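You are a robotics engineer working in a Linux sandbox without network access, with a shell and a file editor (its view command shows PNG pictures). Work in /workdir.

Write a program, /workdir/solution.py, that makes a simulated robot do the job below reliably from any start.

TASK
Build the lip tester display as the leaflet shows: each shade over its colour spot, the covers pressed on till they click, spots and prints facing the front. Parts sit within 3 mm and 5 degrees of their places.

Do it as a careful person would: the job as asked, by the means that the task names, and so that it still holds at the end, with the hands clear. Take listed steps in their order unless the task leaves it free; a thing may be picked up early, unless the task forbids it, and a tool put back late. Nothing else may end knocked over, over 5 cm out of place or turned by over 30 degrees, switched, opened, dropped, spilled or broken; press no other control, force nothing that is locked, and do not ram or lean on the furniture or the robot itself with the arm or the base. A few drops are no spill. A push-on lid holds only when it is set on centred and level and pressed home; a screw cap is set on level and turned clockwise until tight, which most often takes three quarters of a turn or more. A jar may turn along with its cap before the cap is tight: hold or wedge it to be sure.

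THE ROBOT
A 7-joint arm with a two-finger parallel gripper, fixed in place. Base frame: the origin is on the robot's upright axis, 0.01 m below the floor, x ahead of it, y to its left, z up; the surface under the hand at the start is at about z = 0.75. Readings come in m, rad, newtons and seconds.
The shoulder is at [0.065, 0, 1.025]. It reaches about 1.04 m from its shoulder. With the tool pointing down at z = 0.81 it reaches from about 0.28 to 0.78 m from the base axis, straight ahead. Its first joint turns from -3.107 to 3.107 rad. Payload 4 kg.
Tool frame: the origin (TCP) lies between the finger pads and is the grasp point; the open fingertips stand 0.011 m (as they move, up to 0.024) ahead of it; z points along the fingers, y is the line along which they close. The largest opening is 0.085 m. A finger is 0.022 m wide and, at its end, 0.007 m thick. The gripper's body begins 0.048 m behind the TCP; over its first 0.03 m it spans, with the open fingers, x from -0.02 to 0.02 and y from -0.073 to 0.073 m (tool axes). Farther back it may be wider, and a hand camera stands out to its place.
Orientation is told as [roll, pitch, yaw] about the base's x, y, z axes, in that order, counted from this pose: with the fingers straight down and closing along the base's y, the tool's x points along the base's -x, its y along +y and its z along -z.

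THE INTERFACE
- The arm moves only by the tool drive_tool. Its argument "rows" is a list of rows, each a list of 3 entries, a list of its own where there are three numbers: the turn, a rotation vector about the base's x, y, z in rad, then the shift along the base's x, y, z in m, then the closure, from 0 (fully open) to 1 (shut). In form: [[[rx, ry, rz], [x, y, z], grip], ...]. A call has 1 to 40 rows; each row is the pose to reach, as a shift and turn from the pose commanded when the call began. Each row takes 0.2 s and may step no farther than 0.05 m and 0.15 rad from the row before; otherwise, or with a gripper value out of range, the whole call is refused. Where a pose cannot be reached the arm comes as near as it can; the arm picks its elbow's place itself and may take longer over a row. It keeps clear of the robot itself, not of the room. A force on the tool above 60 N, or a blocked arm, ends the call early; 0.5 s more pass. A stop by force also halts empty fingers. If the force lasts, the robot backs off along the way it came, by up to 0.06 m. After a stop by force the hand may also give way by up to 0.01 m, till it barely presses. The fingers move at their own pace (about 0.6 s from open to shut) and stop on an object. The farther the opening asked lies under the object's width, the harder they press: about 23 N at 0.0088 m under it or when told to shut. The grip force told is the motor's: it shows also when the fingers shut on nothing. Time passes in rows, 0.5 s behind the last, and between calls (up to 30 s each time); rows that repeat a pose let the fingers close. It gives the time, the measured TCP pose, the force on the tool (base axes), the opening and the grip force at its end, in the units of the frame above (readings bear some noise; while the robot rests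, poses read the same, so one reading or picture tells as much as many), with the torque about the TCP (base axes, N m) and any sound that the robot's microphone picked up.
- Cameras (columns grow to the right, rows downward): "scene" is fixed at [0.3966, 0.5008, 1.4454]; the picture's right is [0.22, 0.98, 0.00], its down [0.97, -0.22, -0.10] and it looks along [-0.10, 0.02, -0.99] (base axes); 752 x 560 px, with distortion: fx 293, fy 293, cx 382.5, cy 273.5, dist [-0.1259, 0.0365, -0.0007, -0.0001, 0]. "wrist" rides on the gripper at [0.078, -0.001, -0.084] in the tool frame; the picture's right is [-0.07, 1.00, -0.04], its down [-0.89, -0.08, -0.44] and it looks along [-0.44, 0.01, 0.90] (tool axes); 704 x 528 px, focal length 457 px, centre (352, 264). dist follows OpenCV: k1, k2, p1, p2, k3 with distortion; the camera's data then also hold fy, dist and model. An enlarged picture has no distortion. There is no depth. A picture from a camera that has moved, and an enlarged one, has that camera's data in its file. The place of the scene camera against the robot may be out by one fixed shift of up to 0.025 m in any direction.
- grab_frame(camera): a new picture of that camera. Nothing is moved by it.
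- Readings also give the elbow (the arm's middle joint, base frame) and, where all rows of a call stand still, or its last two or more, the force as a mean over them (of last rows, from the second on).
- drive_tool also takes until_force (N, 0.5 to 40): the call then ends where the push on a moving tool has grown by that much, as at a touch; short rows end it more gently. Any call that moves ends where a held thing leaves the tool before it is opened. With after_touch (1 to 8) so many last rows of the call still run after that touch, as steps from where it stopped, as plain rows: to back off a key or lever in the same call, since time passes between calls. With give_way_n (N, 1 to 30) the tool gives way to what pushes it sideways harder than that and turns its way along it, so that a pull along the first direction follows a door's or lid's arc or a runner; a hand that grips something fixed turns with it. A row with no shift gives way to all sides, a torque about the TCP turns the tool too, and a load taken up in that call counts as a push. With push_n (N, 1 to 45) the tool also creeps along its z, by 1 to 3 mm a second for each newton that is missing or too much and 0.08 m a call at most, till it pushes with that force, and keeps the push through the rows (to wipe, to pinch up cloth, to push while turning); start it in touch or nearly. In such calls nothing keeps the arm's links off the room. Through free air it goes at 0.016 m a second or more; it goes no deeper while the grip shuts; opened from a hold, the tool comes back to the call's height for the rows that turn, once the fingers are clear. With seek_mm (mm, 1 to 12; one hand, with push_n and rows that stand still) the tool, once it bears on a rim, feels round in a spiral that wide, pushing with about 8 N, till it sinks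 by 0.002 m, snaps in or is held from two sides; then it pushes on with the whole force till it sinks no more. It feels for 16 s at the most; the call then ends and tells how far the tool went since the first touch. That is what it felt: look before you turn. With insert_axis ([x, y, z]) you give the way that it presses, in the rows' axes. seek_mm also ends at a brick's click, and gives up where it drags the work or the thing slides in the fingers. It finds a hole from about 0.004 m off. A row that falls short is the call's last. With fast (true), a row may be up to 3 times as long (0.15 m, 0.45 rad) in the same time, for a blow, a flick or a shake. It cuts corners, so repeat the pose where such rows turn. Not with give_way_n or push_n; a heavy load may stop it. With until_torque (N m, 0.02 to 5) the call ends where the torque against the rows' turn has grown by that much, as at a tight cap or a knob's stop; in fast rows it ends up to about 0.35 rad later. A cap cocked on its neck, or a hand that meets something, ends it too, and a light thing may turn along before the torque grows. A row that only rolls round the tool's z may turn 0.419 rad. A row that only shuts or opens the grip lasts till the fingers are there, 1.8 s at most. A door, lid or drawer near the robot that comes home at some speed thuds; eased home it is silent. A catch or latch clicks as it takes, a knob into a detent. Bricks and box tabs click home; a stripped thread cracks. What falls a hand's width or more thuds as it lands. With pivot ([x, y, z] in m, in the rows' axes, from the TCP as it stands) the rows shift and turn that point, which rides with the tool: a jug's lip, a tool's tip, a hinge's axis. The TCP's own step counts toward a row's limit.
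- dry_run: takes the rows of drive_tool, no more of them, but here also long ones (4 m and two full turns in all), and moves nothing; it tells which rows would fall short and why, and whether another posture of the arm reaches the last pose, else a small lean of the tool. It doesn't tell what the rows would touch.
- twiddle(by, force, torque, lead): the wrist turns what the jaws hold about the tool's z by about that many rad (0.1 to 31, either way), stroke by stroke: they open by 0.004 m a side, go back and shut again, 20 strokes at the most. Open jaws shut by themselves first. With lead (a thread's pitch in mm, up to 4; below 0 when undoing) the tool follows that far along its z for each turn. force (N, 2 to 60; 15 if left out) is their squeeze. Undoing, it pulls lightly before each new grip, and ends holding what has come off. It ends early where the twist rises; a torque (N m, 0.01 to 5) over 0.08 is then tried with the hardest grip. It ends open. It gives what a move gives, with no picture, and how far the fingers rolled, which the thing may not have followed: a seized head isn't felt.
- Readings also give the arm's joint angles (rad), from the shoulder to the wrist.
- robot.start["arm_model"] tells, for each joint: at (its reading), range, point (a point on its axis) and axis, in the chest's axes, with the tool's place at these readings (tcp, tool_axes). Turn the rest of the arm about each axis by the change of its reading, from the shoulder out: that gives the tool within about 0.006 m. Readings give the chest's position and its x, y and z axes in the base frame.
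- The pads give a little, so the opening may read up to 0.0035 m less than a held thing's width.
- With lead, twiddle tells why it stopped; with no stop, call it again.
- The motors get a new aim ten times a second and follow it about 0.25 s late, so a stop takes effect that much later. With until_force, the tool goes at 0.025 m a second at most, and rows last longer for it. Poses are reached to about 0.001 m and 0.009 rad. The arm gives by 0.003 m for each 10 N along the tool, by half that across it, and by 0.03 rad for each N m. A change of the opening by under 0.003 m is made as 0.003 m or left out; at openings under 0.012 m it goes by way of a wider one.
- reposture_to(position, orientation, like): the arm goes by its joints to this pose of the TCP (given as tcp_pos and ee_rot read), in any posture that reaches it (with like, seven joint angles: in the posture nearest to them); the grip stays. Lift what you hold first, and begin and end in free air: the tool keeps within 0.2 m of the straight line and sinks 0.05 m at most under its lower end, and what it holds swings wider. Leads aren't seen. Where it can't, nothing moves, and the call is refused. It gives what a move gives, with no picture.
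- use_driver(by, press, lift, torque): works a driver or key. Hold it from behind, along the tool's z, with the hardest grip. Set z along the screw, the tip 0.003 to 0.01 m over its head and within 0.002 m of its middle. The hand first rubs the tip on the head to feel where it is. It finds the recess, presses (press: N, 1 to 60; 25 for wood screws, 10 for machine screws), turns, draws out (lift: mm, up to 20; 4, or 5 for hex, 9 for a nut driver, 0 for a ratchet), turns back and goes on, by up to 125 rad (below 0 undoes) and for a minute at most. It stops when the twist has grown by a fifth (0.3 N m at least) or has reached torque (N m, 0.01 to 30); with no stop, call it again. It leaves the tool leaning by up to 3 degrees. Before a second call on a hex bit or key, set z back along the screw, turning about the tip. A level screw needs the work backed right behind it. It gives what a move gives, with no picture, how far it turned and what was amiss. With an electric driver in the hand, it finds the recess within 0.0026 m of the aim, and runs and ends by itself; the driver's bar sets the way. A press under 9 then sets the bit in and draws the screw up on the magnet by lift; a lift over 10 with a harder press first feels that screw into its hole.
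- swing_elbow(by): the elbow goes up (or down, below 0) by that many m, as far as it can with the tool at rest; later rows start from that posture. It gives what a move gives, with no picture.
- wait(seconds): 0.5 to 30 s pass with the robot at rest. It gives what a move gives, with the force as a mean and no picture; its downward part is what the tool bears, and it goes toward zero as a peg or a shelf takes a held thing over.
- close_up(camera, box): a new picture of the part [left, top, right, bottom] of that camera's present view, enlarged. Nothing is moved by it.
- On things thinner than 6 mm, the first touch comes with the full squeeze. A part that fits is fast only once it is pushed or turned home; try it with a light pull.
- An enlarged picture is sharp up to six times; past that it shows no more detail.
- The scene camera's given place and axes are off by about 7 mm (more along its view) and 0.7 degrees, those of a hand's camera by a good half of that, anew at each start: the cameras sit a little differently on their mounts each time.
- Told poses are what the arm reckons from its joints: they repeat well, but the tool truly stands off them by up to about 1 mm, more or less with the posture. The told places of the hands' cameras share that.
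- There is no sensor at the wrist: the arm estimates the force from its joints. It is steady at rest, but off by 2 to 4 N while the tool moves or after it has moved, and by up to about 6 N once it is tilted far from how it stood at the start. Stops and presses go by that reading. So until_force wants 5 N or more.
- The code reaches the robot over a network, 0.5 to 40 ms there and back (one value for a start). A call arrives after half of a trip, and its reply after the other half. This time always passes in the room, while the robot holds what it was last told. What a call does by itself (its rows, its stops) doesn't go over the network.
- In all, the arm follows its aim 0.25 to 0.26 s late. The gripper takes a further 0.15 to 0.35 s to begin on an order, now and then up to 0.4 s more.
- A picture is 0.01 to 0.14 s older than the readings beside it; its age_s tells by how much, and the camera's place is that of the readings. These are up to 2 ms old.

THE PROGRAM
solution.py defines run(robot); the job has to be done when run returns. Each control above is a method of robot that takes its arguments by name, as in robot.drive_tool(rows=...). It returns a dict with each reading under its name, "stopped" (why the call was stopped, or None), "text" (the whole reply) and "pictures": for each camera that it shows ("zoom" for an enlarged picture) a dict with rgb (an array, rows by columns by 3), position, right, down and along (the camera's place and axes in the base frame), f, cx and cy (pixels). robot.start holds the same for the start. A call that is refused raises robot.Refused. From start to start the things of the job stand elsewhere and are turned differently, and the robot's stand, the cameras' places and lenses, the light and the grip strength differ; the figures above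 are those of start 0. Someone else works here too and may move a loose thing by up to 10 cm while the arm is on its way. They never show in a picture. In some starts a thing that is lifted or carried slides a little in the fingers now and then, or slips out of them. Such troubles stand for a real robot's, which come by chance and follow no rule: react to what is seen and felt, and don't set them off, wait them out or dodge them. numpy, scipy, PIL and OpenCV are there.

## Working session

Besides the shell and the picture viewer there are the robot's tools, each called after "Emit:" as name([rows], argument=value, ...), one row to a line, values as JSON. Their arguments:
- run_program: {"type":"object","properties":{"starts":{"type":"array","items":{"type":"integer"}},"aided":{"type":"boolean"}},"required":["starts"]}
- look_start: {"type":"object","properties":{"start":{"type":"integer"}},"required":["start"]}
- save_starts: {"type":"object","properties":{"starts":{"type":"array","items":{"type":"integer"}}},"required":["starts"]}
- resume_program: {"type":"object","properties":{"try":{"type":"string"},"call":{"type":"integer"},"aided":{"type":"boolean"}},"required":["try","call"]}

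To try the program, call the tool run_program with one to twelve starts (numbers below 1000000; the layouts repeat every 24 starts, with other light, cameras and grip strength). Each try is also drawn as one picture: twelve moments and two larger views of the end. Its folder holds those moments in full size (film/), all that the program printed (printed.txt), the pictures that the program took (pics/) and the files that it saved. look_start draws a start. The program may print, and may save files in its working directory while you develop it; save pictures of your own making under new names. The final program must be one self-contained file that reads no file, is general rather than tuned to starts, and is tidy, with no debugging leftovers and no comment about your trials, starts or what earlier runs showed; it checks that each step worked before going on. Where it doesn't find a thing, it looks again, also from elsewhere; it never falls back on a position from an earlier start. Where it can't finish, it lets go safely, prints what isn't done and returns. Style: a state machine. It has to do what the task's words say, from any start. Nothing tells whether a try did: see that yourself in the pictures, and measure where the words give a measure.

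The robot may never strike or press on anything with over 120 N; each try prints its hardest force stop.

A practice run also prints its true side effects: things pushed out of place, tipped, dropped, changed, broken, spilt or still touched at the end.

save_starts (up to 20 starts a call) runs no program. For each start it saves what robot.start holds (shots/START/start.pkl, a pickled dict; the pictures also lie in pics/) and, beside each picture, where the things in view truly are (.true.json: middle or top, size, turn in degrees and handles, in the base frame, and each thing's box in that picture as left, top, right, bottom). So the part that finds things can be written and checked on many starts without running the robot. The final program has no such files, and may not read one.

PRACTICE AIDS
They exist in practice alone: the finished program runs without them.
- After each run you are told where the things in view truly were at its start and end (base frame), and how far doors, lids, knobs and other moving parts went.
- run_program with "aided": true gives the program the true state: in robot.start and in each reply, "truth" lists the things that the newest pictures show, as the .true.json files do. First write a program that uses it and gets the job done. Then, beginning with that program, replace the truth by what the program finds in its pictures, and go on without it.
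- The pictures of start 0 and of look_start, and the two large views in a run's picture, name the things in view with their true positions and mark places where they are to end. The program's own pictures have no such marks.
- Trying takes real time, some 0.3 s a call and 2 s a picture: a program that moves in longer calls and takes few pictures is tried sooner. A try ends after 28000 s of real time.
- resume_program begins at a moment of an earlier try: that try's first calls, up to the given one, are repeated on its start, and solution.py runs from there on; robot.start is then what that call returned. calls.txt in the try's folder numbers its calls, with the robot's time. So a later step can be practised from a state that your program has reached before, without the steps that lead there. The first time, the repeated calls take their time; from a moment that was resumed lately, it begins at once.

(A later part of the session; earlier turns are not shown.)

```bash
cd /workdir && python3 dev/sum.py runs/039* | sed -E 's/\{@[0-9]+ carry the [a-z ]+ slipped out of the fingers\}//g; s/\{@[0-9]+ forget ([a-z ]+) [^}]*\}/{-\1}/g; s/\{@[0-9]+ (follow|slide) panel rack[^}]*\}//g; s/\{@[0-9]+ again\}/a/g'
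```

```text
039_start109 calib 0.93 scale 1.019 clutter BBoo |P slid@163[2.0, -1.0, 28.7]t1 down30 {@166 insert the side panel does not go into its place} slid@169[1.1, 0.1, 28.3]t1 down29 {@172 insert the side panel does not go into its place} slid@176[0.3, -0.7, 27.6]t1 seek28 down27 |P |P |W !!@238 drive_tool None thud  [1.335, 0.541, 0.414, 1.648, -0.248, 1.004, -1.372] {@240 DROP 4 gap 0.0} {-lipstick bar}  |W |B {@277 DROP 6 gap 0.0} {-gloss bar}  |B |L |L {@329 DROP 0 gap 0.0} {-lipstick}  |L2.2/75 |L |L |G |G pi@411:0.64/1 |G |G down4 |C |C !!@492 drive_tool stopped in row 7: the held thing left the tool; the commanded pose is now the measured one None  {-cover} {@492 pick the cover slipped out of the fingers} {@787 GIVEUP cover} |U !!@795 drive_tool None thud  [0.668, 0.553, 0.079, 1.487, -0.049, 1.107, -0.564] {@797 DROP 6 gap 0.0} {-wand cup}  |U   |S slid@861[1.0, 0.4, -1.2]t7 |H {@892 VERDICT ['lipstick[ 1.6 1.9 -0. ] y0 t0', 'lipstick[ 1.9 2. -0. ] y0 t0', 'lip gloss[ 2.4 0.8 -0.3] y0 t0']}  892 1553 real 1621 cpu 330 MB 897
039_start110 calib 0.94 scale 1.007 clutter BBoo |P |P |W !!@192 drive_tool None thud  [1.555, 0.688, -0.278, 1.497, 0.168, 0.904, 0.438] {@194 DROP 2 gap 0.0} {-lipstick bar}  |W |B {@233 DROP 1 gap 0.0} {-gloss bar}  |B |L |L |L |L !!@316 drive_tool None thud  [1.182, 0.965, -0.239, 0.737, 0.213, 1.363, -0.201] {@318 DROP 1 gap 0.0} {-lipstick}  {@343 regrip False False} {@348 drag lipstick [19.8 11.5 0.1]} {-lipstick} {@378 regrip False False} {@383 drag lipstick [ 1.4 17.9 -0.2]} {@395 regrip False False} {@417 regrip False False} {@439 regrip False False} {@469 GIVEUP lipstick} |G |G |G |G |C ch@549:0.67/1 |C |C |U !!@593 drive_tool None thud  [0.656, 0.613, -0.888, 1.82, 0.623, 1.049, 0.749] {@595 DROP 8 gap 0.0} {-wand cup}  |U2.6/64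 slid@619[1.1, 0.3, -0.5]t10 ch@625:0.86/3 |S slid@636[-0.2, -0.1, 0.0]t11 |H al@653:0.57/1 {@674 VERDICT ['lipstick[-1.3 2.9 -0.1] y0 t0', 'lipstick[-1.2 2.1 -0.1] y0 t0', 'lipstick[-41.6 2.1 -0.1] y0 t0', '}  674 1259 real 1306 cpu 260 MB 893
039_start112 calib 0.95 scale 0.936 clutter BBoo |P |P |W {@200 DROP 8 gap 0.0} {-lipstick bar}  |W |B !!@244 drive_tool None thud  [1.714, 0.843, 0.654, 1.21, -0.557, 1.276, -1.1] {@246 DROP 10 gap 0.0} {-gloss bar}  |B |L !!@282 drive_tool None thud  [1.201, 0.422, 0.429, 1.929, -0.227, 0.838, 0.482] {@284 DROP 3 gap 0.0} {-lipstick}  {@297 clear 0.27} {@297 choose the shades are hard to tell} {@315 clear 0.31} |L1.3/64 slid@324[-1.7, 0.2, -2.7]t1 |L |L |L |G |G |G !!@416 drive_tool None thud  [0.922, 0.545, -0.136, 1.276, 0.073, 1.326, -0.08] {@418 DROP 5 gap 0.0} {-lip gloss}  |G1.4/75 ap@432:0.62/0 |G |C |C1.6/64 ap@491:0.63/1 |C1.9/64 |C2.4/75 al@553:0.63/2 |U !!@577 drive_tool None thud  [1.494, 0.513, 0.703, 1.817, -0.398, 0.962, -0.855] {@579 DROP 10 gap 0.0} {-wand cup}  |U1.3/48   |S slid@629[1.3, 0.6, -1.1]t10 |H {@660 VERDICT ['lipstick[1.8 1.6 0.8] y0 t0', 'lipstick[1.4 1.8 0.8] y0 t0', 'price strip[ 0.2 -0.4 0.9] y0 t3']}  660 1180 real 1182 cpu 179 MB 924
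039_start113 calib 0.93 scale 0.942 clutter BBooo |P !!@161 drive_tool None thud  [1.667, 0.932, 0.223, 0.693, 0.194, 1.332, -1.124] {@163 DROP 4 gap 0.0} {-side panel}  {@397 VERDICT ['side panel[ 47.1 -231.8 -2.3] y-25 t0', 'side panel[ -99. -247.3 -2.3] y155 t0', 'lipstick bar[207.4}  397  742 real 946 cpu 300 MB 394
039_start115 calib 0.94 scale 0.937 clutter BBo |P {@166 regrip True [ 0. 0. 1. 550.8 457. 740.3]} |P |P |W !!@216 drive_tool None thud  [1.201, 0.932, -0.279, 0.923, 0.414, 1.449, 0.648] {@218 DROP 4 gap 0.0} {-lipstick bar}  |W |B1.4/5 !!@254 drive_tool None thud  [1.187, 1.192, 0.178, 0.403, -0.229, 1.524, -1.705] {@256 DROP 2 gap 0.0} {-gloss bar}  |B {@293 follow display base [4.4 0.1]} {@293 slide display base 4 from home [35.6 5.6]} |L !!@301 drive_tool None thud, thud  [0.613, 0.499, -0.154, 1.677, 0.003, 0.829, 0.428] {@303 DROP 2 gap 0.0} {-lipstick}  |L |L ch@355:0.65/1 |L {@374 regrip True [ 0. 0. 1. 339.4 433.8 732.8]} |L1.6/48 ap@376:0.64/1 slid@381[-99.7, 118.6, 75.3]t90 {@392 follow tester tray [4.1 0. ]} |L {@410 clear 0.20} {@410 choose the shades are hard to tell} {@434 clear 0.17} |G pi@441:0.89/4 {@449 choose the shades are hard to tell} |G pi@474:0.88/4 al@476:0.67/1 |G pi@490:0.91/4 |G pi@506:0.93/4 |C ap@517:0.67/2 pi@523:0.56/0 seek21 {@551 follow tester tray [3.4 0.1]} |C |C1.3/0 {@592 DROP 6 gap 0.0} {-cover}  |C1.4/64 al@629:0.66/1 {@650 regrip False False} {-cover} {@689 regrip True [ -0.5 -0.8 0. 351.9 451.4 742.6]} |C {@707 follow tester tray [4. 0.]} |C1.5/75 al@727:0.67/1 |U1.7/5 !!@754 drive_tool None thud  [0.871, 0.476, -0.021, 1.435, -0.003, 1.157, 0.188] {@756 DROP 2 gap 0.0} {-wand cup}  {@762 follow tester tray [4.2 0.1]} {@774 regrip True [ 0. 0. 1. 387.8 410. 732.8]} |U |U1.7/5 slid@807[-1.6, 0.0, -1.0]t7         |S1.3/16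 |H        {@935 VERDICT all within 2.2 mm}  935 1620 real 1675 cpu 305 MB 1033
039_start117 calib 0.93 scale 1.008 clutter BBo |P {@165 regrip True [ 0. 0. 1. 130. 656.5 747.1]} |P2.2/32 |P |W !!@215 drive_tool None thud  [1.36, 0.585, -0.442, 1.632, -0.016, 0.845, 1.108] {@217 DROP 4 gap 0.0} {-lipstick bar}  |W pi@235:0.17/1 {@235 pick the lipstick bar is not between the fingers} !!@236 drive_tool None thud  [1.454, 0.637, -0.37, 1.883, -0.059, 0.522, 1.145] {-lipstick bar} {@416 VERDICT ['gloss bar[-151.1 170.1 -84.7] y-80 t0', 'lipstick[-87.8 -39.9 -50.1] y0 t0', 'lipstick[-128.1 -39.9 }  416  739 real 1555 cpu 777 MB 398
039_start97 calib 0.93 scale 1.076 clutter BBooo |P |P1.3/24 |W {@197 DROP 6 gap 0.0} {-lipstick bar}  |W |B {@237 DROP 8 gap 0.0} {-gloss bar}  |B |L |L |L |L |G |G |G |G |C |C |C |C |U !!@474 drive_tool None thud  [0.384, 0.36, -0.045, 1.513, 0.017, 1.276, 0.103] !!@475 wait None thud, thud, thud, thud  [0.382, 0.358, -0.045, 1.515, 0.016, 1.274, 0.101] {@476 DROP 6 gap 0.0} {-wand cup}  {@689 GIVEUP wand cup}    |S slid@729[-0.5, -0.7, -0.4]t11 |H    {@790 VERDICT ['wand cup[1083.8 1518.4 -766.7] y0 t90', 'price strip[0.1 1. 0.8] y0 t3']}  790 1431 real 1455 cpu 358 MB 980
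```

```bash
cd /workdir && ls && ls dev | head -100 && wc -l src/* && ls runs | tail -20
```

```text
build.py
dev
pics
resume.py
runs
shots
solution.py
src
start0
__pycache__
a.py
big.pkl
cases.py
col.py
data.py
debug_tail.py
drop.py
e1.py
e2.py
e3.py
e9.py
ed.py
exp0.py
lib0.py
lyc.py
mkdrop.sh
mont.py
mt18.npy
pics.py
sol.py
st.py
stats.py
sum.py
sw.py
t1.py
t10.py
t11.py
t12.py
t13.py
t14.py
t15.py
t16.py
t17.py
t18.py
t19.py
t2.py
t20.py
t21.py
t22.py
t23.py
t3.py
t30.py
t31.py
t32.py
t33.py
t34.py
t35.py
t36.py
t37.py
t4.py
t5.py
t6.py
t7.py
t8.py
t9.py
vis0.py
x1_tail.py
   150 src/10_head.py
   186 src/20_kit.py
   264 src/30_vision.py
   379 src/40_scene.py
   372 src/50_plan.py
    65 src/60_arm.py
   354 src/70_scout.py
   518 src/80_job.py
  2288 total
033_start75
033_start8
034_start100
034_start103
034_start104
034_start105
034_start108
034_start72
034_start98
035_start98
036_start98
037_start98
038_start98
039_start109
039_start110
039_start112
039_start113
039_start115
039_start117
039_start97
```

```bash
cd /workdir && cat src/10_head* src/20_kit* src/30_vision*
```

```text
"""Builds the lip tester display.

The wrist camera finds the parts by fitting edge models of the kit, a planner chooses grasps that are in reach
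and clear of everything seen, and each part is felt into its seat. A state machine runs the leaflet's steps.
Lengths are in metres, except in the kit's drawings, which are in millimetres at nominal size.
Poses are 4 x 4 matrices in the base frame.
"""
import itertools
from collections import Counter, namedtuple
from contextlib import suppress
from functools import lru_cache, partial

import cv2
import numpy as np
from numpy.linalg import inv as inverse
from scipy.cluster.hierarchy import fclusterdata
from scipy.optimize import linear_sum_assignment
from scipy.spatial.transform import Rotation

X, Y, Z = np.eye(3)
MM = 0.001
QUARTER = np.pi / 2


class Trouble(Exception):
    """A step did not work out."""


class Bump(Trouble):
    """The hand met something on a way that was thought free."""


def first_of(options):
    return next(filter(None, options), None)


# ---------------------------------------------------------------- geometry

def unit(v):
    v = np.asarray(v, float)
    return v / np.maximum(np.linalg.norm(v, axis=-1, keepdims=True), 1e-12)


def wrap(angle):
    return (angle + np.pi) % (2 * np.pi) - np.pi


def heading(v):
    return np.arctan2(v[1], v[0])


def level(angle):
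    """The level unit vector with this heading."""
    return np.array([np.cos(angle), np.sin(angle), 0.0])


def between(a, b):
    return np.arccos(np.clip(unit(a) @ unit(b), -1, 1))


def turn(rotvec):
    return cv2.Rodrigues(np.asarray(rotvec, float))[0]


def rotvec_of(matrix):
    return Rotation.from_matrix(matrix[:3, :3]).as_rotvec()


def pose(position=(0, 0, 0), axes=np.eye(3)):
    result = np.eye(4)
    result[:3, :3], result[:3, 3] = axes, position
    return result


def apply(frame, points):
    return np.asarray(points, float) @ frame[:3, :3].T + frame[:3, 3]


def shifted(frame, shift):
    return pose(frame[:3, 3] + shift, frame[:3, :3])


def turned(frame, rotvec, pivot):
    rotation = turn(rotvec)
    return pose(pivot + rotation @ (frame[:3, 3] - pivot), rotation @ frame[:3, :3])


def swing(a, b):
    """The smallest rotation vector that takes direction a to direction b."""
    return unit(np.cross(a, b)) * between(a, b)


def apart(a, b):
    """Distance and angle between two poses."""
    cosine = (np.sum(a[:3, :3] * b[:3, :3]) - 1) / 2
    return np.linalg.norm(a[:3, 3] - b[:3, 3]), np.arccos(np.clip(cosine, -1, 1))


class Solid:
    """A box, or a cylinder about its own z."""

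    def __init__(self, frame, half, round_=False):
        self.frame, self.half, self.round = frame, np.asarray(half, float), round_
        self.centre, self.radius = frame[:3, 3], np.linalg.norm(half)

    def moved(self, frame):
        return Solid(frame @ self.frame, self.half, self.round)

    def distance(self, points):
        """Signed distance of points from the surface."""
        q = np.abs((points - self.centre) @ self.frame[:3, :3])
        if self.round:
            q = np.stack([np.hypot(q[..., 0], q[..., 1]), q[..., 2]], -1) - self.half[1:]
        else:
            q = q - self.half
        return np.linalg.norm(np.maximum(q, 0), axis=-1) + np.minimum(q.max(-1), 0)

    def hides(self, points, eye, grow):
        """Which points have this solid, grown by a margin, between them and the eye."""
        half = self.half + grow
        start = (points - self.centre) @ self.frame[:3, :3]
        way = (eye - points) @ self.frame[:3, :3] + 1e-12
        a, b = (-half - start) / way, (half - start) / way
        enter, leave = np.minimum(a, b), np.maximum(a, b)
        if self.round:
            square = (way[:, :2] ** 2).sum(1)
            middle = -(start[:, :2] * way[:, :2]).sum(1) / square
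            spread = middle ** 2 - ((start[:, :2] ** 2).sum(1) - half[0] ** 2) / square
            spread = np.sign(spread) * np.sqrt(np.abs(spread))
            enter[:, 0], leave[:, 0] = middle - spread, middle + spread
        return np.maximum(enter.max(1), 0) < np.minimum(leave.min(1), 1)

    def surface(self, step):
        """Points all over the surface, about a step apart."""
        axes = [np.linspace(-1, 1, int(np.ceil(2 * h / step)) + 1) for h in self.half]
        grid = np.stack(np.meshgrid(*axes), -1).reshape(-1, 3)
        grid = grid[np.abs(grid).max(1) == 1]
        if self.round:
            grid[:, :2] = unit(grid[:, :2]) * np.abs(grid[:, :2]).max(1, keepdims=True)
        return apply(self.frame, grid * self.half)


def box(x, y, z, round_=False):
    """A solid from its spans in mm; a single number stands for a span to both sides."""
    spans = np.array([(-s, s) if np.isscalar(s) else sorted(s) for s in (x, y, z)], float) * MM
    return Solid(pose(spans.mean(1)), (spans[:, 1] - spans[:, 0]) / 2, round_)


def rod(radius, low, high):
    return box(radius, radius, (low, high), True)
# ---------------------------------------------------------------- the kit
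# Each part has its origin in the middle of its foot, z up and its front toward -y.
# Edges are rows of a point and the edge's direction there.

def line(a, b, count):
    a, b = np.array(a, float), np.array(b, float)
    share = (np.arange(count)[:, None] + 1) / (count + 1)
    return np.hstack([(a + share * (b - a)) * MM, np.tile(unit(b - a), (count, 1))])


def outline(corners, step):
    pairs = zip(corners, corners[1:])
    return np.vstack([line(a, b, max(1, round(np.linalg.norm(np.subtract(a, b)) / step))) for a, b in pairs])


def rectangle(width, depth, z, step, x=0.0, y=0.0):
    signs = [(-1, -1), (1, -1), (1, 1), (-1, 1), (-1, -1)]
    return outline([(x + i * width / 2, y + j * depth / 2, z) for i, j in signs], step)


def circle(radius, z, count, x=0.0, y=0.0):
    angle = np.arange(count) * 2 * np.pi / count
    cos, sin = np.cos(angle), np.sin(angle)
    return np.c_[(x + radius * cos) * MM, (y + radius * sin) * MM, np.full(count, z * MM), -sin, cos, 0 * angle]


def card_edges(width, thickness, height, step):
    corners = [(-width / 2, height), (-width / 2, 0), (width / 2, 0), (width / 2, height)]
    faces = [outline([(x, y, z) for x, z in corners], height / 8) for y in (-thickness / 2, thickness / 2)]
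    ends = [line((x, -thickness / 2, z), (x, thickness / 2, z), 2) for x, z in corners]
    return [rectangle(width, thickness, height, step)] + faces + ends


class Kind:
    """The drawing of one kind of thing. Tubes are (radius, low, high) of round parts and give their silhouettes."""

    def __init__(self, name, edges, solids, tubes=()):
        self.name, self.edges, self.solids, self.tubes = name, np.vstack(edges), solids, tubes
        self.height = max(s.centre[2] + s.half[2] for s in solids)
        self.skin = np.vstack([s.surface(0.006 if s.radius < 0.07 else 0.01) for s in solids])


POCKETS = (-60, -20, 20, 60)
TRAY_POCKETS = (-63, -21, 21, 63)
PANEL_PROFILE = [(-45, 0), (-45, 36), (-33, 36), (-33, 46), (-17, 46), (-17, 36), (-2, 36), (-2, 76), (13.5, 76),
                 (13.5, 86), (29.5, 86), (29.5, 76), (45, 76), (45, 0), (-45, 0)]

BASE = Kind('display base',
            [rectangle(230, 154, 24, 6), rectangle(9.6, 92, 24, 12, 95, 10), rectangle(9.6, 92, 24, 12, -95, 10),
             rectangle(164, 7.5, 24, 16, 0, 67), rectangle(123.5, 6.7, 24, 16, -40, -61.5),
             circle(15.2, 24, 20, 62, -55)],
            [box(115, 77, (0, 24))])
PANEL = Kind('side panel',
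             [outline([(x, y, z) for y, z in PANEL_PROFILE], 5) for x in (-4, 4)]
             + [line((-4, y, z), (4, y, z), 3 if z else 6) for y, z in PANEL_PROFILE[1:]],
             [box(4, 45, (0, 36)), box(4, (-2, 45), (30, 76)), box(4, (-33, -17), (30, 47)),
              box(4, (13.5, 29.5), (70, 87))])
LIPSTICK_BAR, GLOSS_BAR = (
    Kind(name,
         [rectangle(216, 38, 18, 6), rectangle(216, 38, 0, 12)]
         + [rectangle(9.1 + chamfer, 17.2 + chamfer, z, 5, x) for x in (-95, 95) for chamfer, z in ((0, 18), (3, 0))]
         + [line((x, y, 0), (x, y, 18), 4) for x in (-108, 108) for y in (-19, 19)]
         + [circle(radius + chamfer, z, 12, x) for x in POCKETS for chamfer, z in ((0, 17.4), (1.7, 18))],
         [box(108, 19, (0, 18))])
    for name, radius in (('lipstick bar', 10.9), ('gloss bar', 9.4)))
HEADER = Kind('header card', card_edges(160, 5, 200, 8), [box(80, 2.5, (0, 200))])
STRIP = Kind('price strip', card_edges(120, 4, 38, 6), [box(60, 2, (0, 38))])
LIPSTICK = Kind('lipstick',
                [circle(10.2, 0.5, 24), circle(10.4, 28, 24), circle(7, 48, 16), circle(2, 67, 4)],
                [rod(10.5, 0, 28), rod(7, 27, 48), rod(5.7, 47, 60), rod(2.5, 59, 67)],
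                [(10.5, 0, 28), (7, 28, 48), (5.7, 48, 58)])
GLOSS = Kind('lip gloss', [circle(9, 0.5, 24), circle(9, 52, 16), circle(9, 81.3, 24)], [rod(9, 0, 81.5)],
             [(9, 0, 82)])
COVER = Kind('cover', [circle(10.4, 0, 32), circle(10.5, 42, 16), circle(10.5, 45.3, 24)], [rod(10.5, 0, 45.5)],
             [(10.4, 0, 45)])
CUP = Kind('wand cup', [circle(13.7, 0.5, 28), circle(13.9, 49.7, 24), circle(11, 50, 20)],
           [rod(14, 0, 50), rod(9, 49, 63)], [(14, 0, 50)])
RACK_TOP = rectangle(190, 150, 26, 6, 0, 1.5)
RACK = Kind('panel rack',
            [RACK_TOP, rectangle(121.6, 5.2, 25.4, 12, 0, -56.5), rectangle(161.6, 6.2, 25.4, 12, 0, 56.5)]
            + [rectangle(91.6, 9.3, 25.4, 8, 0, y) for y in (-19.4, 19.4)],
            [box(95, (-73.5, 76.5), (0, 26))])
FULL_RACK = Kind('full rack', [RACK_TOP, rectangle(120, 4, 43, 10, 0, -56.5), rectangle(160, 5, 205, 10, 0, 56.5)],
                 RACK.solids)
TRAY = Kind('tester tray', [rectangle(173, 172, 14, 8)] + [circle(11.4, 14, 12, x, 2.5) for x in TRAY_POCKETS],
            [box(86.5, 86, (0, 14))])
BARS, CARDS = (LIPSTICK_BAR, GLOSS_BAR), (HEADER, STRIP)
BLOCKS = (*BARS, STRIP)
STOCK = {PANEL: 2, LIPSTICK_BAR: 1, GLOSS_BAR: 1, HEADER: 1, STRIP: 1, CUP: 1, GLOSS: 4, LIPSTICK: 4, COVER: 4}
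BASE_SLOTS = ((PANEL, (-95, 10, 8)), (PANEL, (95, 10, 8)), (CUP, (62, -55, 8)), (STRIP, (-40, -61.5, 8)),
              (HEADER, (0, 67, 8)))
RACK_SLOTS = ((STRIP, -56.5, 0.0), (PANEL, -19.4, np.pi / 2), (PANEL, 19.4, np.pi / 2), (HEADER, 56.5, 0.0))


class Part:
    """A thing on the table and where it is believed to be."""

    def __init__(self, kind, frame, scale):
        self.kind, self.frame, self.scale = kind, frame, scale
        self.match = 0.0
        self.known = kind in (CUP, COVER)
        self.colour = None
        self.holder = None
        self.views = []

    def at(self, frame):
        return Part(self.kind, frame, self.scale)

    def point(self, *place):
        """Where a place of the drawing is."""
        return apply(self.frame, np.array(place, float) * MM * self.scale)

    def seat(self, x, y, z, yaw=0.0):
        """The pose of something that stands at a place of the drawing."""
        return pose(self.point(x, y, z), self.frame[:3, :3] @ turn(Z * yaw))

    @property
    def centre(self):
        return self.point(0, 0, self.kind.height / MM / 2)

    @property
    def axis(self):
        return self.frame[:3, 2]

    @property
    def upright(self):
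        return self.axis[2] > 0.9

    @property
    def roll(self):
        """If a bar or the strip lies on a wrong face, the turn about its length from its z to what is up."""
        x, y, z = self.frame[2, :3]
        rolls = self.kind in BLOCKS and abs(x) < 0.7
        return rolls * round(np.arctan2(-y, z) / QUARTER) * QUARTER

    def solids(self):
        return [Solid(self.frame @ pose(s.centre * self.scale), s.half * self.scale, s.round)
                for s in self.kind.solids]

    def skin(self):
        return apply(self.frame, self.kind.skin * self.scale)

    def edges(self, eye):
        """Edge points and directions in the part's own frame, with the silhouettes that this eye sees."""
        edges = [self.kind.edges]
        eye = apply(inverse(self.frame), eye) / self.scale
        for radius, low, high in self.kind.tubes:
            ratio = radius * MM / max(np.hypot(eye[0], eye[1]), 1e-9)
            if ratio < 0.3:
                for side in (-1, 1):
                    rim = level(heading(eye) + side * np.arccos(ratio)) * radius
                    edges.append(line(rim + Z * low, rim + Z * high, round((high - low) / 5)))
        edges = np.vstack(edges)
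        return edges[:, :3], edges[:, 3:]


# ---------------------------------------------------------------- the hand

OPEN = 0.085


def tip_reach(gap):
    """How far the fingertips stand ahead of the TCP at this opening."""
    return np.sqrt(0.057 ** 2 - (gap / 2 - 0.006) ** 2) - 0.0327


def link(a, b, width):
    """A bar of the finger's linkage between two joints (y, z)."""
    a, b = np.r_[0, a] * MM, np.r_[0, b] * MM
    along = unit(b - a)
    return box(width, 6.5, (-4, np.linalg.norm(b - a) / MM + 4)).moved(pose(a, np.c_[X, np.cross(along, X), along]))


def finger_solids(gap):
    g, t = gap / 2 / MM, tip_reach(gap) / MM
    root, inner, outer = np.array([(13.2, -77.5), (g + 7.5, t - 44.5), (g + 25.5, t - 51)])
    knuckle = [np.interp(g, (0, 13.5, 42.5), places) for places in ((55.5, 59.5, 64), (-63.7, -70, -87.6))]
    finger = [box(11, (g, g + 7.5), (t - 37.5, t)), box(7.5, (g + 7, g + 13.3), (t - 40, t - 7)),
              link(inner, outer, 14), link(inner, (2 * inner + root) / 3, 14), link((3 * inner + 2 * root) / 5, root, 19.5),
              link(outer, knuckle, 14), link(knuckle, (35, -87), 7)]
    return [solid.moved(pose(axes=turn(Z * angle))) for solid in finger for angle in (0, np.pi)]


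HAND_BODY = [box(15, 24, (-64, -49)), box(20, 43, (-100, -64)), box(30, 36, (-100, -78)), rod(41, -340, -96),
             box((60, 102), 22, (-135, -88)), box((38, 70), 10, (-142, -115)), box((38, 86), 47, (-180, -145)),
             box((-56, -28), 20, (-130, -86))]
# ---------------------------------------------------------------- pictures

class View:
    """A picture of the wrist camera. The mount is the correction of the camera's told pose, shared by all views."""

    def __init__(self, picture, mount, blockers=()):
        axes = np.array([picture['right'], picture['down'], picture['along']]).T
        self.told = pose(picture['position'], turn(rotvec_of(axes)))
        self.mount, self.blockers = mount, list(blockers)
        self.focal, self.middle = picture['f'], np.array([picture['cx'], picture['cy']]) - 0.5
        self.rgb = np.asarray(picture['rgb'])
        self.size = np.array(self.rgb.shape[1::-1])
        self.tones = cv2.GaussianBlur(np.sqrt(self.rgb.astype(np.float32) + 6) * 16, (0, 0), 0.7)
        self.grain = np.median(np.linalg.norm(self.tones[::4, 2::4] - self.tones[::4, :-2:4], axis=2)) / 2

    @property
    def frame(self):
        return self.told @ self.mount

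    @property
    def eye(self):
        return self.frame[:3, 3]

    def project(self, points):
        local = apply(inverse(self.frame), points)
        return local[..., :2] / np.maximum(local[..., 2:], 1e-3) * self.focal + self.middle

    def rays(self, pixels):
        return unit(np.c_[(pixels - self.middle) / self.focal, np.ones(len(pixels))] @ self.frame[:3, :3].T)

    def frames(self, points, border=4):
        pixels = self.project(points)
        return np.all((pixels > border) & (pixels < self.size - 1 - border), -1)

    def sees(self, points, solids=(), own=()):
        """Which points are in the picture and hidden by nothing known."""
        return self.frames(points) & in_sight(points, self.eye, [(own, -0.0007), (solids, 0), (self.blockers, 0.0007)])

    def colours(self, points):
        pixels = self.project(points).astype(np.float32).reshape(-1, points.shape[-2], 2)
        found = cv2.remap(self.rgb, pixels, None, cv2.INTER_LINEAR, borderMode=cv2.BORDER_REPLICATE)
        return found.reshape(points.shape).astype(float)

    def edges_near(self, points, directions, reach):
        """Looks across each model edge. Gives the pixels found, the normals, the offsets and the strengths."""
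        pixels = self.project(points)
        along = unit(self.project(points + directions * 1e-4) - pixels)
        across = along[:, ::-1] * [-1, 1]
        span = int(np.ceil(max(2.5, reach * self.focal / np.linalg.norm(points.mean(0) - self.eye))))
        steps = np.arange(-span - 2, span + 3)
        grid = (pixels[:, None, None] + steps[:, None] * across[:, None, None]
                + np.arange(-2, 3)[:, None, None] * along[:, None, None]).astype(np.float32)
        patch = cv2.remap(self.tones, grid.reshape(-1, len(steps), 2), None, cv2.INTER_LINEAR,
                          borderMode=cv2.BORDER_REPLICATE).reshape(len(points), 5, len(steps), 3)
        profile = patch.mean(1)
        slope = np.linalg.norm(profile[:, 2:] - profile[:, :-2], axis=2) / 2
        askew = np.linalg.norm(patch[:, 3] - patch[:, 1], axis=2)[:, 2:-2] / 2
        here = slope[:, 1:-1]
        peaks = np.where((here >= slope[:, :-2]) & (here >= slope[:, 2:]) & (askew < 0.5 * here + self.grain), here, 0)
        best = (np.sqrt(peaks) * np.exp(-0.5 * (steps[2:-2] / span) ** 2)).argmax(1)
        rows = np.arange(len(points))
        before, top, after = (slope[rows, best + k] for k in range(3))
        offset = steps[best + 2] + np.clip((before - after) / np.minimum(before - 2 * top + after, -1e-6) / 2, -0.5, 0.5)
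        return pixels + offset[:, None] * across, across, offset, peaks[rows, best] / (1.2 + 1.5 * self.grain)

    def from_above(self, corner, cell, size):
        """The picture laid on the level plane through the corner of a grid, and where it is valid."""
        local = inverse(self.frame)
        plane = np.c_[local[:3, 0] * cell, local[:3, 1] * cell, apply(local, corner)]
        warp = np.array([[self.focal, 0, self.middle[0]], [0, self.focal, self.middle[1]], [0, 0, 1]]) @ plane
        valid = np.zeros(self.rgb.shape[:2], np.uint8)
        valid[4:-4, 4:-4] = 1
        for solid in self.blockers:
            corners = Solid(solid.frame, solid.half + 0.003).surface(1.0)
            if apply(local, corners)[:, 2].min() > 0.005:
                cv2.fillConvexPoly(valid, cv2.convexHull(self.project(corners).astype(np.int32)), 0)
        blur = 0.4 * cell * self.focal / (self.eye[2] - corner[2])
        tones = cv2.GaussianBlur(self.tones, (0, 0), blur) if blur > 0.5 else self.tones
        flags = cv2.INTER_LINEAR | cv2.WARP_INVERSE_MAP
        return cv2.warpPerspective(tones, warp, size, flags=flags), cv2.warpPerspective(valid, warp, size, flags=flags)


def in_sight(points, eye, groups):
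    """Which points the eye can see past groups of (solids, margin)."""
    clear = np.ones(len(points), bool)
    middle = points.mean(0)
    spread, way = np.linalg.norm(points - middle, axis=1).max(), unit(eye - middle)
    for solids, margin in groups:
        for solid in solids:
            offset = solid.centre - middle
            if offset @ offset - (offset @ way) ** 2 < (solid.radius + spread + 0.004) ** 2:
                clear &= ~solid.hides(points, eye, margin)
    return clear


def freedom(shifts=(), turns=()):
    """The ways in which a fit may move a part, each as long as it is likely to be."""
    return np.array([np.r_[v, 0, 0, 0] for v in shifts] + [np.r_[0, 0, 0, v] for v in turns])


def resting(part, slack=0.005, rise=0.0003, lean=0.0):
    """The freedom of a part that rests on something."""
    return freedom([X * slack, Y * slack, Z * rise], [Z * slack / np.ptp(part.kind.skin) * 3, X * lean, Y * lean])


def edge_equations(part, view, points, directions, reach):
    """For each edge found: its place, the gradient and size of its miss, and its weight."""
    places = apply(part.frame, points * part.scale)
    pixels, across, _, strength = view.edges_near(places, directions @ part.frame[:3, :3].T, reach)
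    normals = unit(np.cross(view.rays(pixels), view.rays(pixels + across[:, ::-1] * [-1, 1])))
    noise = np.hypot(0.0003, 0.7 * np.linalg.norm(places.mean(0) - view.eye) / view.focal)
    weight = np.clip(strength - 0.8, 0, 1) * min(1.0, 30 / len(points)) / noise ** 2
    return places, normals, ((places - view.eye) * normals).sum(1), weight


def visible_edges(part, views, solids):
    found, own = [], part.solids()
    for view in views:
        points, directions = part.edges(view.eye)
        places = apply(part.frame, points * part.scale)
        if view.frames(places).sum() >= 8:
            seen = view.sees(places, solids, own)
            if seen.sum() >= 8:
                found.append((view, points[seen], directions[seen]))
    return found


def agreement(part, sightings):
    """The share of the part's visible edges that the pictures bear out."""
    marks = [np.zeros(4)]
    for view, points, directions in sightings:
        places = apply(part.frame, points * part.scale)
        _, _, offset, strength = view.edges_near(places, directions @ part.frame[:3, :3].T, 0.001)
        near = np.abs(offset) < max(1.2, 0.0011 * view.focal / np.linalg.norm(places.mean(0) - view.eye))
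        marks.append(near * np.clip(strength - 0.5, 0, 1))
    return np.concatenate(marks).mean()


def fit(part, views, ways, solids=(), reach=0.004, sizing=0.0, mounting=0.0):
    """Moves a part until its edges lie on those in the pictures, and notes how well they then agree.

    With sizing its scale is fitted too, with mounting the camera's mount.
    """
    total = np.zeros(len(ways) + 7)
    reaches = [r for r in (0.016, 0.012, 0.008, 0.006, 0.004, 0.003, 0.002, 0.0015, 0.001) if r <= reach]
    sightings = visible_edges(part, views, solids)
    for span in reaches if sightings else ():
        rows, misses, weights, centre = [], [], [], part.centre
        for view, points, directions in sightings:
            places, normals, miss, weight = edge_equations(part, view, points, directions, span)
            camera = view.frame[:3, :3]
            rows.append(np.c_[np.c_[normals, np.cross(places - centre, normals)] @ ways.T,
                              ((places - part.frame[:3, 3]) * normals).sum(1) * sizing,
                              -normals @ camera * 0.004 * mounting,
                              -np.cross(places - view.eye, normals) @ camera * 0.008 * mounting])
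            misses.append(miss)
            weights.append(weight)
        rows, misses, weights = np.vstack(rows), np.concatenate(misses), np.concatenate(weights)
        step = np.zeros(len(total))
        for softness in (1.0, 0.6, 0.4, 0.4):
            trust = weights / (1 + ((misses + rows @ step) / (softness * span)) ** 2) ** 2
            step = -np.linalg.solve((rows.T * trust) @ rows + np.eye(len(total)), (rows.T * trust) @ misses + total)
        total += step
        motion = step[:-7] @ ways
        part.frame = shifted(turned(part.frame, motion[3:], centre), motion[:3])
        part.scale *= 1 + step[-7] * sizing
        if mounting:
            views[0].mount[:] = views[0].mount @ pose(step[-6:-3] * 0.004 * mounting, turn(step[-3:] * 0.008 * mounting))
    part.match = agreement(part, visible_edges(part, views, solids) if reach > 0.002 else sightings)
    return part


def end_agreement(part, views, solids):
    """The agreement of only those edges that run across the part's length."""
    length = np.ptp(part.kind.skin, axis=0).argmax()
    return agreement(part, [(view, points[across], directions[across])
                            for view, points, directions in visible_edges(part, views, solids)
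                            for across in [np.abs(directions[:, length]) < 0.1] if across.any()])


def firmness(tube, view):
    """How well the view bears out that a held tube's ends are still where they were when it was taken."""
    return end_agreement(fit(tube.at(tube.frame), [view], freedom(np.eye(3) * 0.0005), reach=0.0015), [view], ())


BLUISH = unit([-0.4, -0.3, 1])


class Chart:
    """The directions of edges on level planes, averaged over views, in which parts are searched by template."""

    def __init__(self, views, low, high, cell):
        self.views, self.low, self.cell = views, np.array(low[:2], float), cell
        self.size = tuple(int(n) for n in np.ceil((np.array(high[:2]) - self.low) / cell))
        self.layers = {}

    def layer(self, height):
        key = round(height / 0.002)
        if key not in self.layers:
            total, count = 0, 0
            for view in self.views:
                tones, valid = view.from_above(np.r_[self.low, height], self.cell, self.size)
                dx, dy = (cv2.Sobel(tones, cv2.CV_32F, i, 1 - i, scale=1 / 8) for i in (1, 0))
                xx, yy, xy = (np.einsum('ijk,ijk->ij', a, b) for a, b in ((dx, dx), (dy, dy), (dx, dy)))
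                valid = cv2.erode(valid, np.ones((3, 3))).astype(np.float32)
                total = total + np.dstack([xx - yy, 2 * xy]) * (valid / (xx + yy + (3 + view.grain) ** 2))[..., None]
                count = count + valid
            self.layers[key] = (total / (count + 0.3)[..., None]).astype(np.float32)
        return self.layers[key]

    def outline_scores(self, part, yaws):
        """For each yaw, how well the part's level edges fit at each cell."""
        points, directions = part.edges(Z * 100)
        places, directions = apply(part.frame, points * part.scale), directions @ part.frame[:3, :3].T
        keep = (np.abs(directions[:, 2]) < 0.1) & (places[:, 2] > part.skin()[:, 2].min() + 0.003)
        places, directions = places[keep], directions[keep]
        half = int(np.linalg.norm(places[:, :2], axis=1).max() / self.cell) + 2
        heights = places[:, 2].round(4)
        layers = {h: cv2.copyMakeBorder(self.layer(h), *[half] * 4, cv2.BORDER_CONSTANT) for h in set(heights)}
        for yaw in yaws:
            cells = np.round((places @ turn(Z * yaw).T)[:, :2] / self.cell).astype(int) + half
            angle = 2 * (np.arctan2(directions[:, 1], directions[:, 0]) + yaw)
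            score = 0
            for height, layer in layers.items():
                template, mine = np.zeros((2 * half + 1, 2 * half + 1, 2), np.float32), heights == height
                np.add.at(template, (cells[mine, 1], cells[mine, 0]), -np.c_[np.cos(angle), np.sin(angle)][mine])
                score = score + cv2.matchTemplate(layer, template / len(places), cv2.TM_CCORR)
            yield score

    def stripe_scores(self, part, yaws):
        """For each yaw, how far a patch the size of the lying tube stands out in colour from all round it."""
        tones, valid = zip(*(view.from_above(np.r_[self.low, part.centre[2]], self.cell, self.size) for view in self.views))
        tones = sum(t * v[..., None] for t, v in zip(tones, valid)) / np.maximum(sum(valid), 1)[..., None]
        tones -= 0.8 * tones.mean(2, keepdims=True)
        length, radius = np.array([part.kind.height / 2, part.kind.solids[0].half[0]]) * part.scale / self.cell
        half = int(length + 2 * radius)
        y, x = np.mgrid[-half:half + 1, -half:half + 1]
        covered = cv2.erode(np.minimum(sum(valid), 1), np.ones((half, half)))
        for yaw in yaws:
            along, across = (x * np.cos(yaw) + y * np.sin(yaw)) / length, (y * np.cos(yaw) - x * np.sin(yaw)) / radius
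            middle = (np.abs(along) < 0.8) & (np.abs(across) < 0.8)
            around = [(np.abs(along) < 0.8) & (np.abs(across - side) < 0.35) for side in (-1.45, 1.45)]
            around += [(np.abs(along - side) < 0.15) & (np.abs(across) < 0.8) for side in (-1.15, 1.15)]
            steps = np.array([cv2.filter2D(tones, -1, middle / middle.sum() - patch / patch.sum()) for patch in around])
            steps = (steps * (BLUISH if part.kind is COVER else unit(steps.sum(0)))).sum(3)
            yield covered * (steps[:2].min(0) + steps.min(0))

    def search(self, part, yaws, count, by_colour=False):
        """The best places for a part whose middle is at x = y = 0, as copies of it, shifted and turned about z."""
        best, best_yaw = np.zeros(self.size[::-1], np.float32), np.zeros(self.size[::-1])
        scores = self.stripe_scores if by_colour else self.outline_scores
        for yaw, score in zip(yaws, scores(part, yaws)):
            best_yaw[score > best] = yaw
            best = np.maximum(best, score)
        found = []
        for _ in range(count):
            _, score, _, (i, j) = cv2.minMaxLoc(best)
            if score <= 0:
                break
            place = np.r_[self.low + np.array([i, j]) * self.cell, 0]
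            found.append(part.at(pose(place, turn(Z * best_yaw[j, i])) @ part.frame))
            found[-1].match = score
            cv2.circle(best, (i, j), int(0.012 / self.cell), 0, -1)
        return found
```

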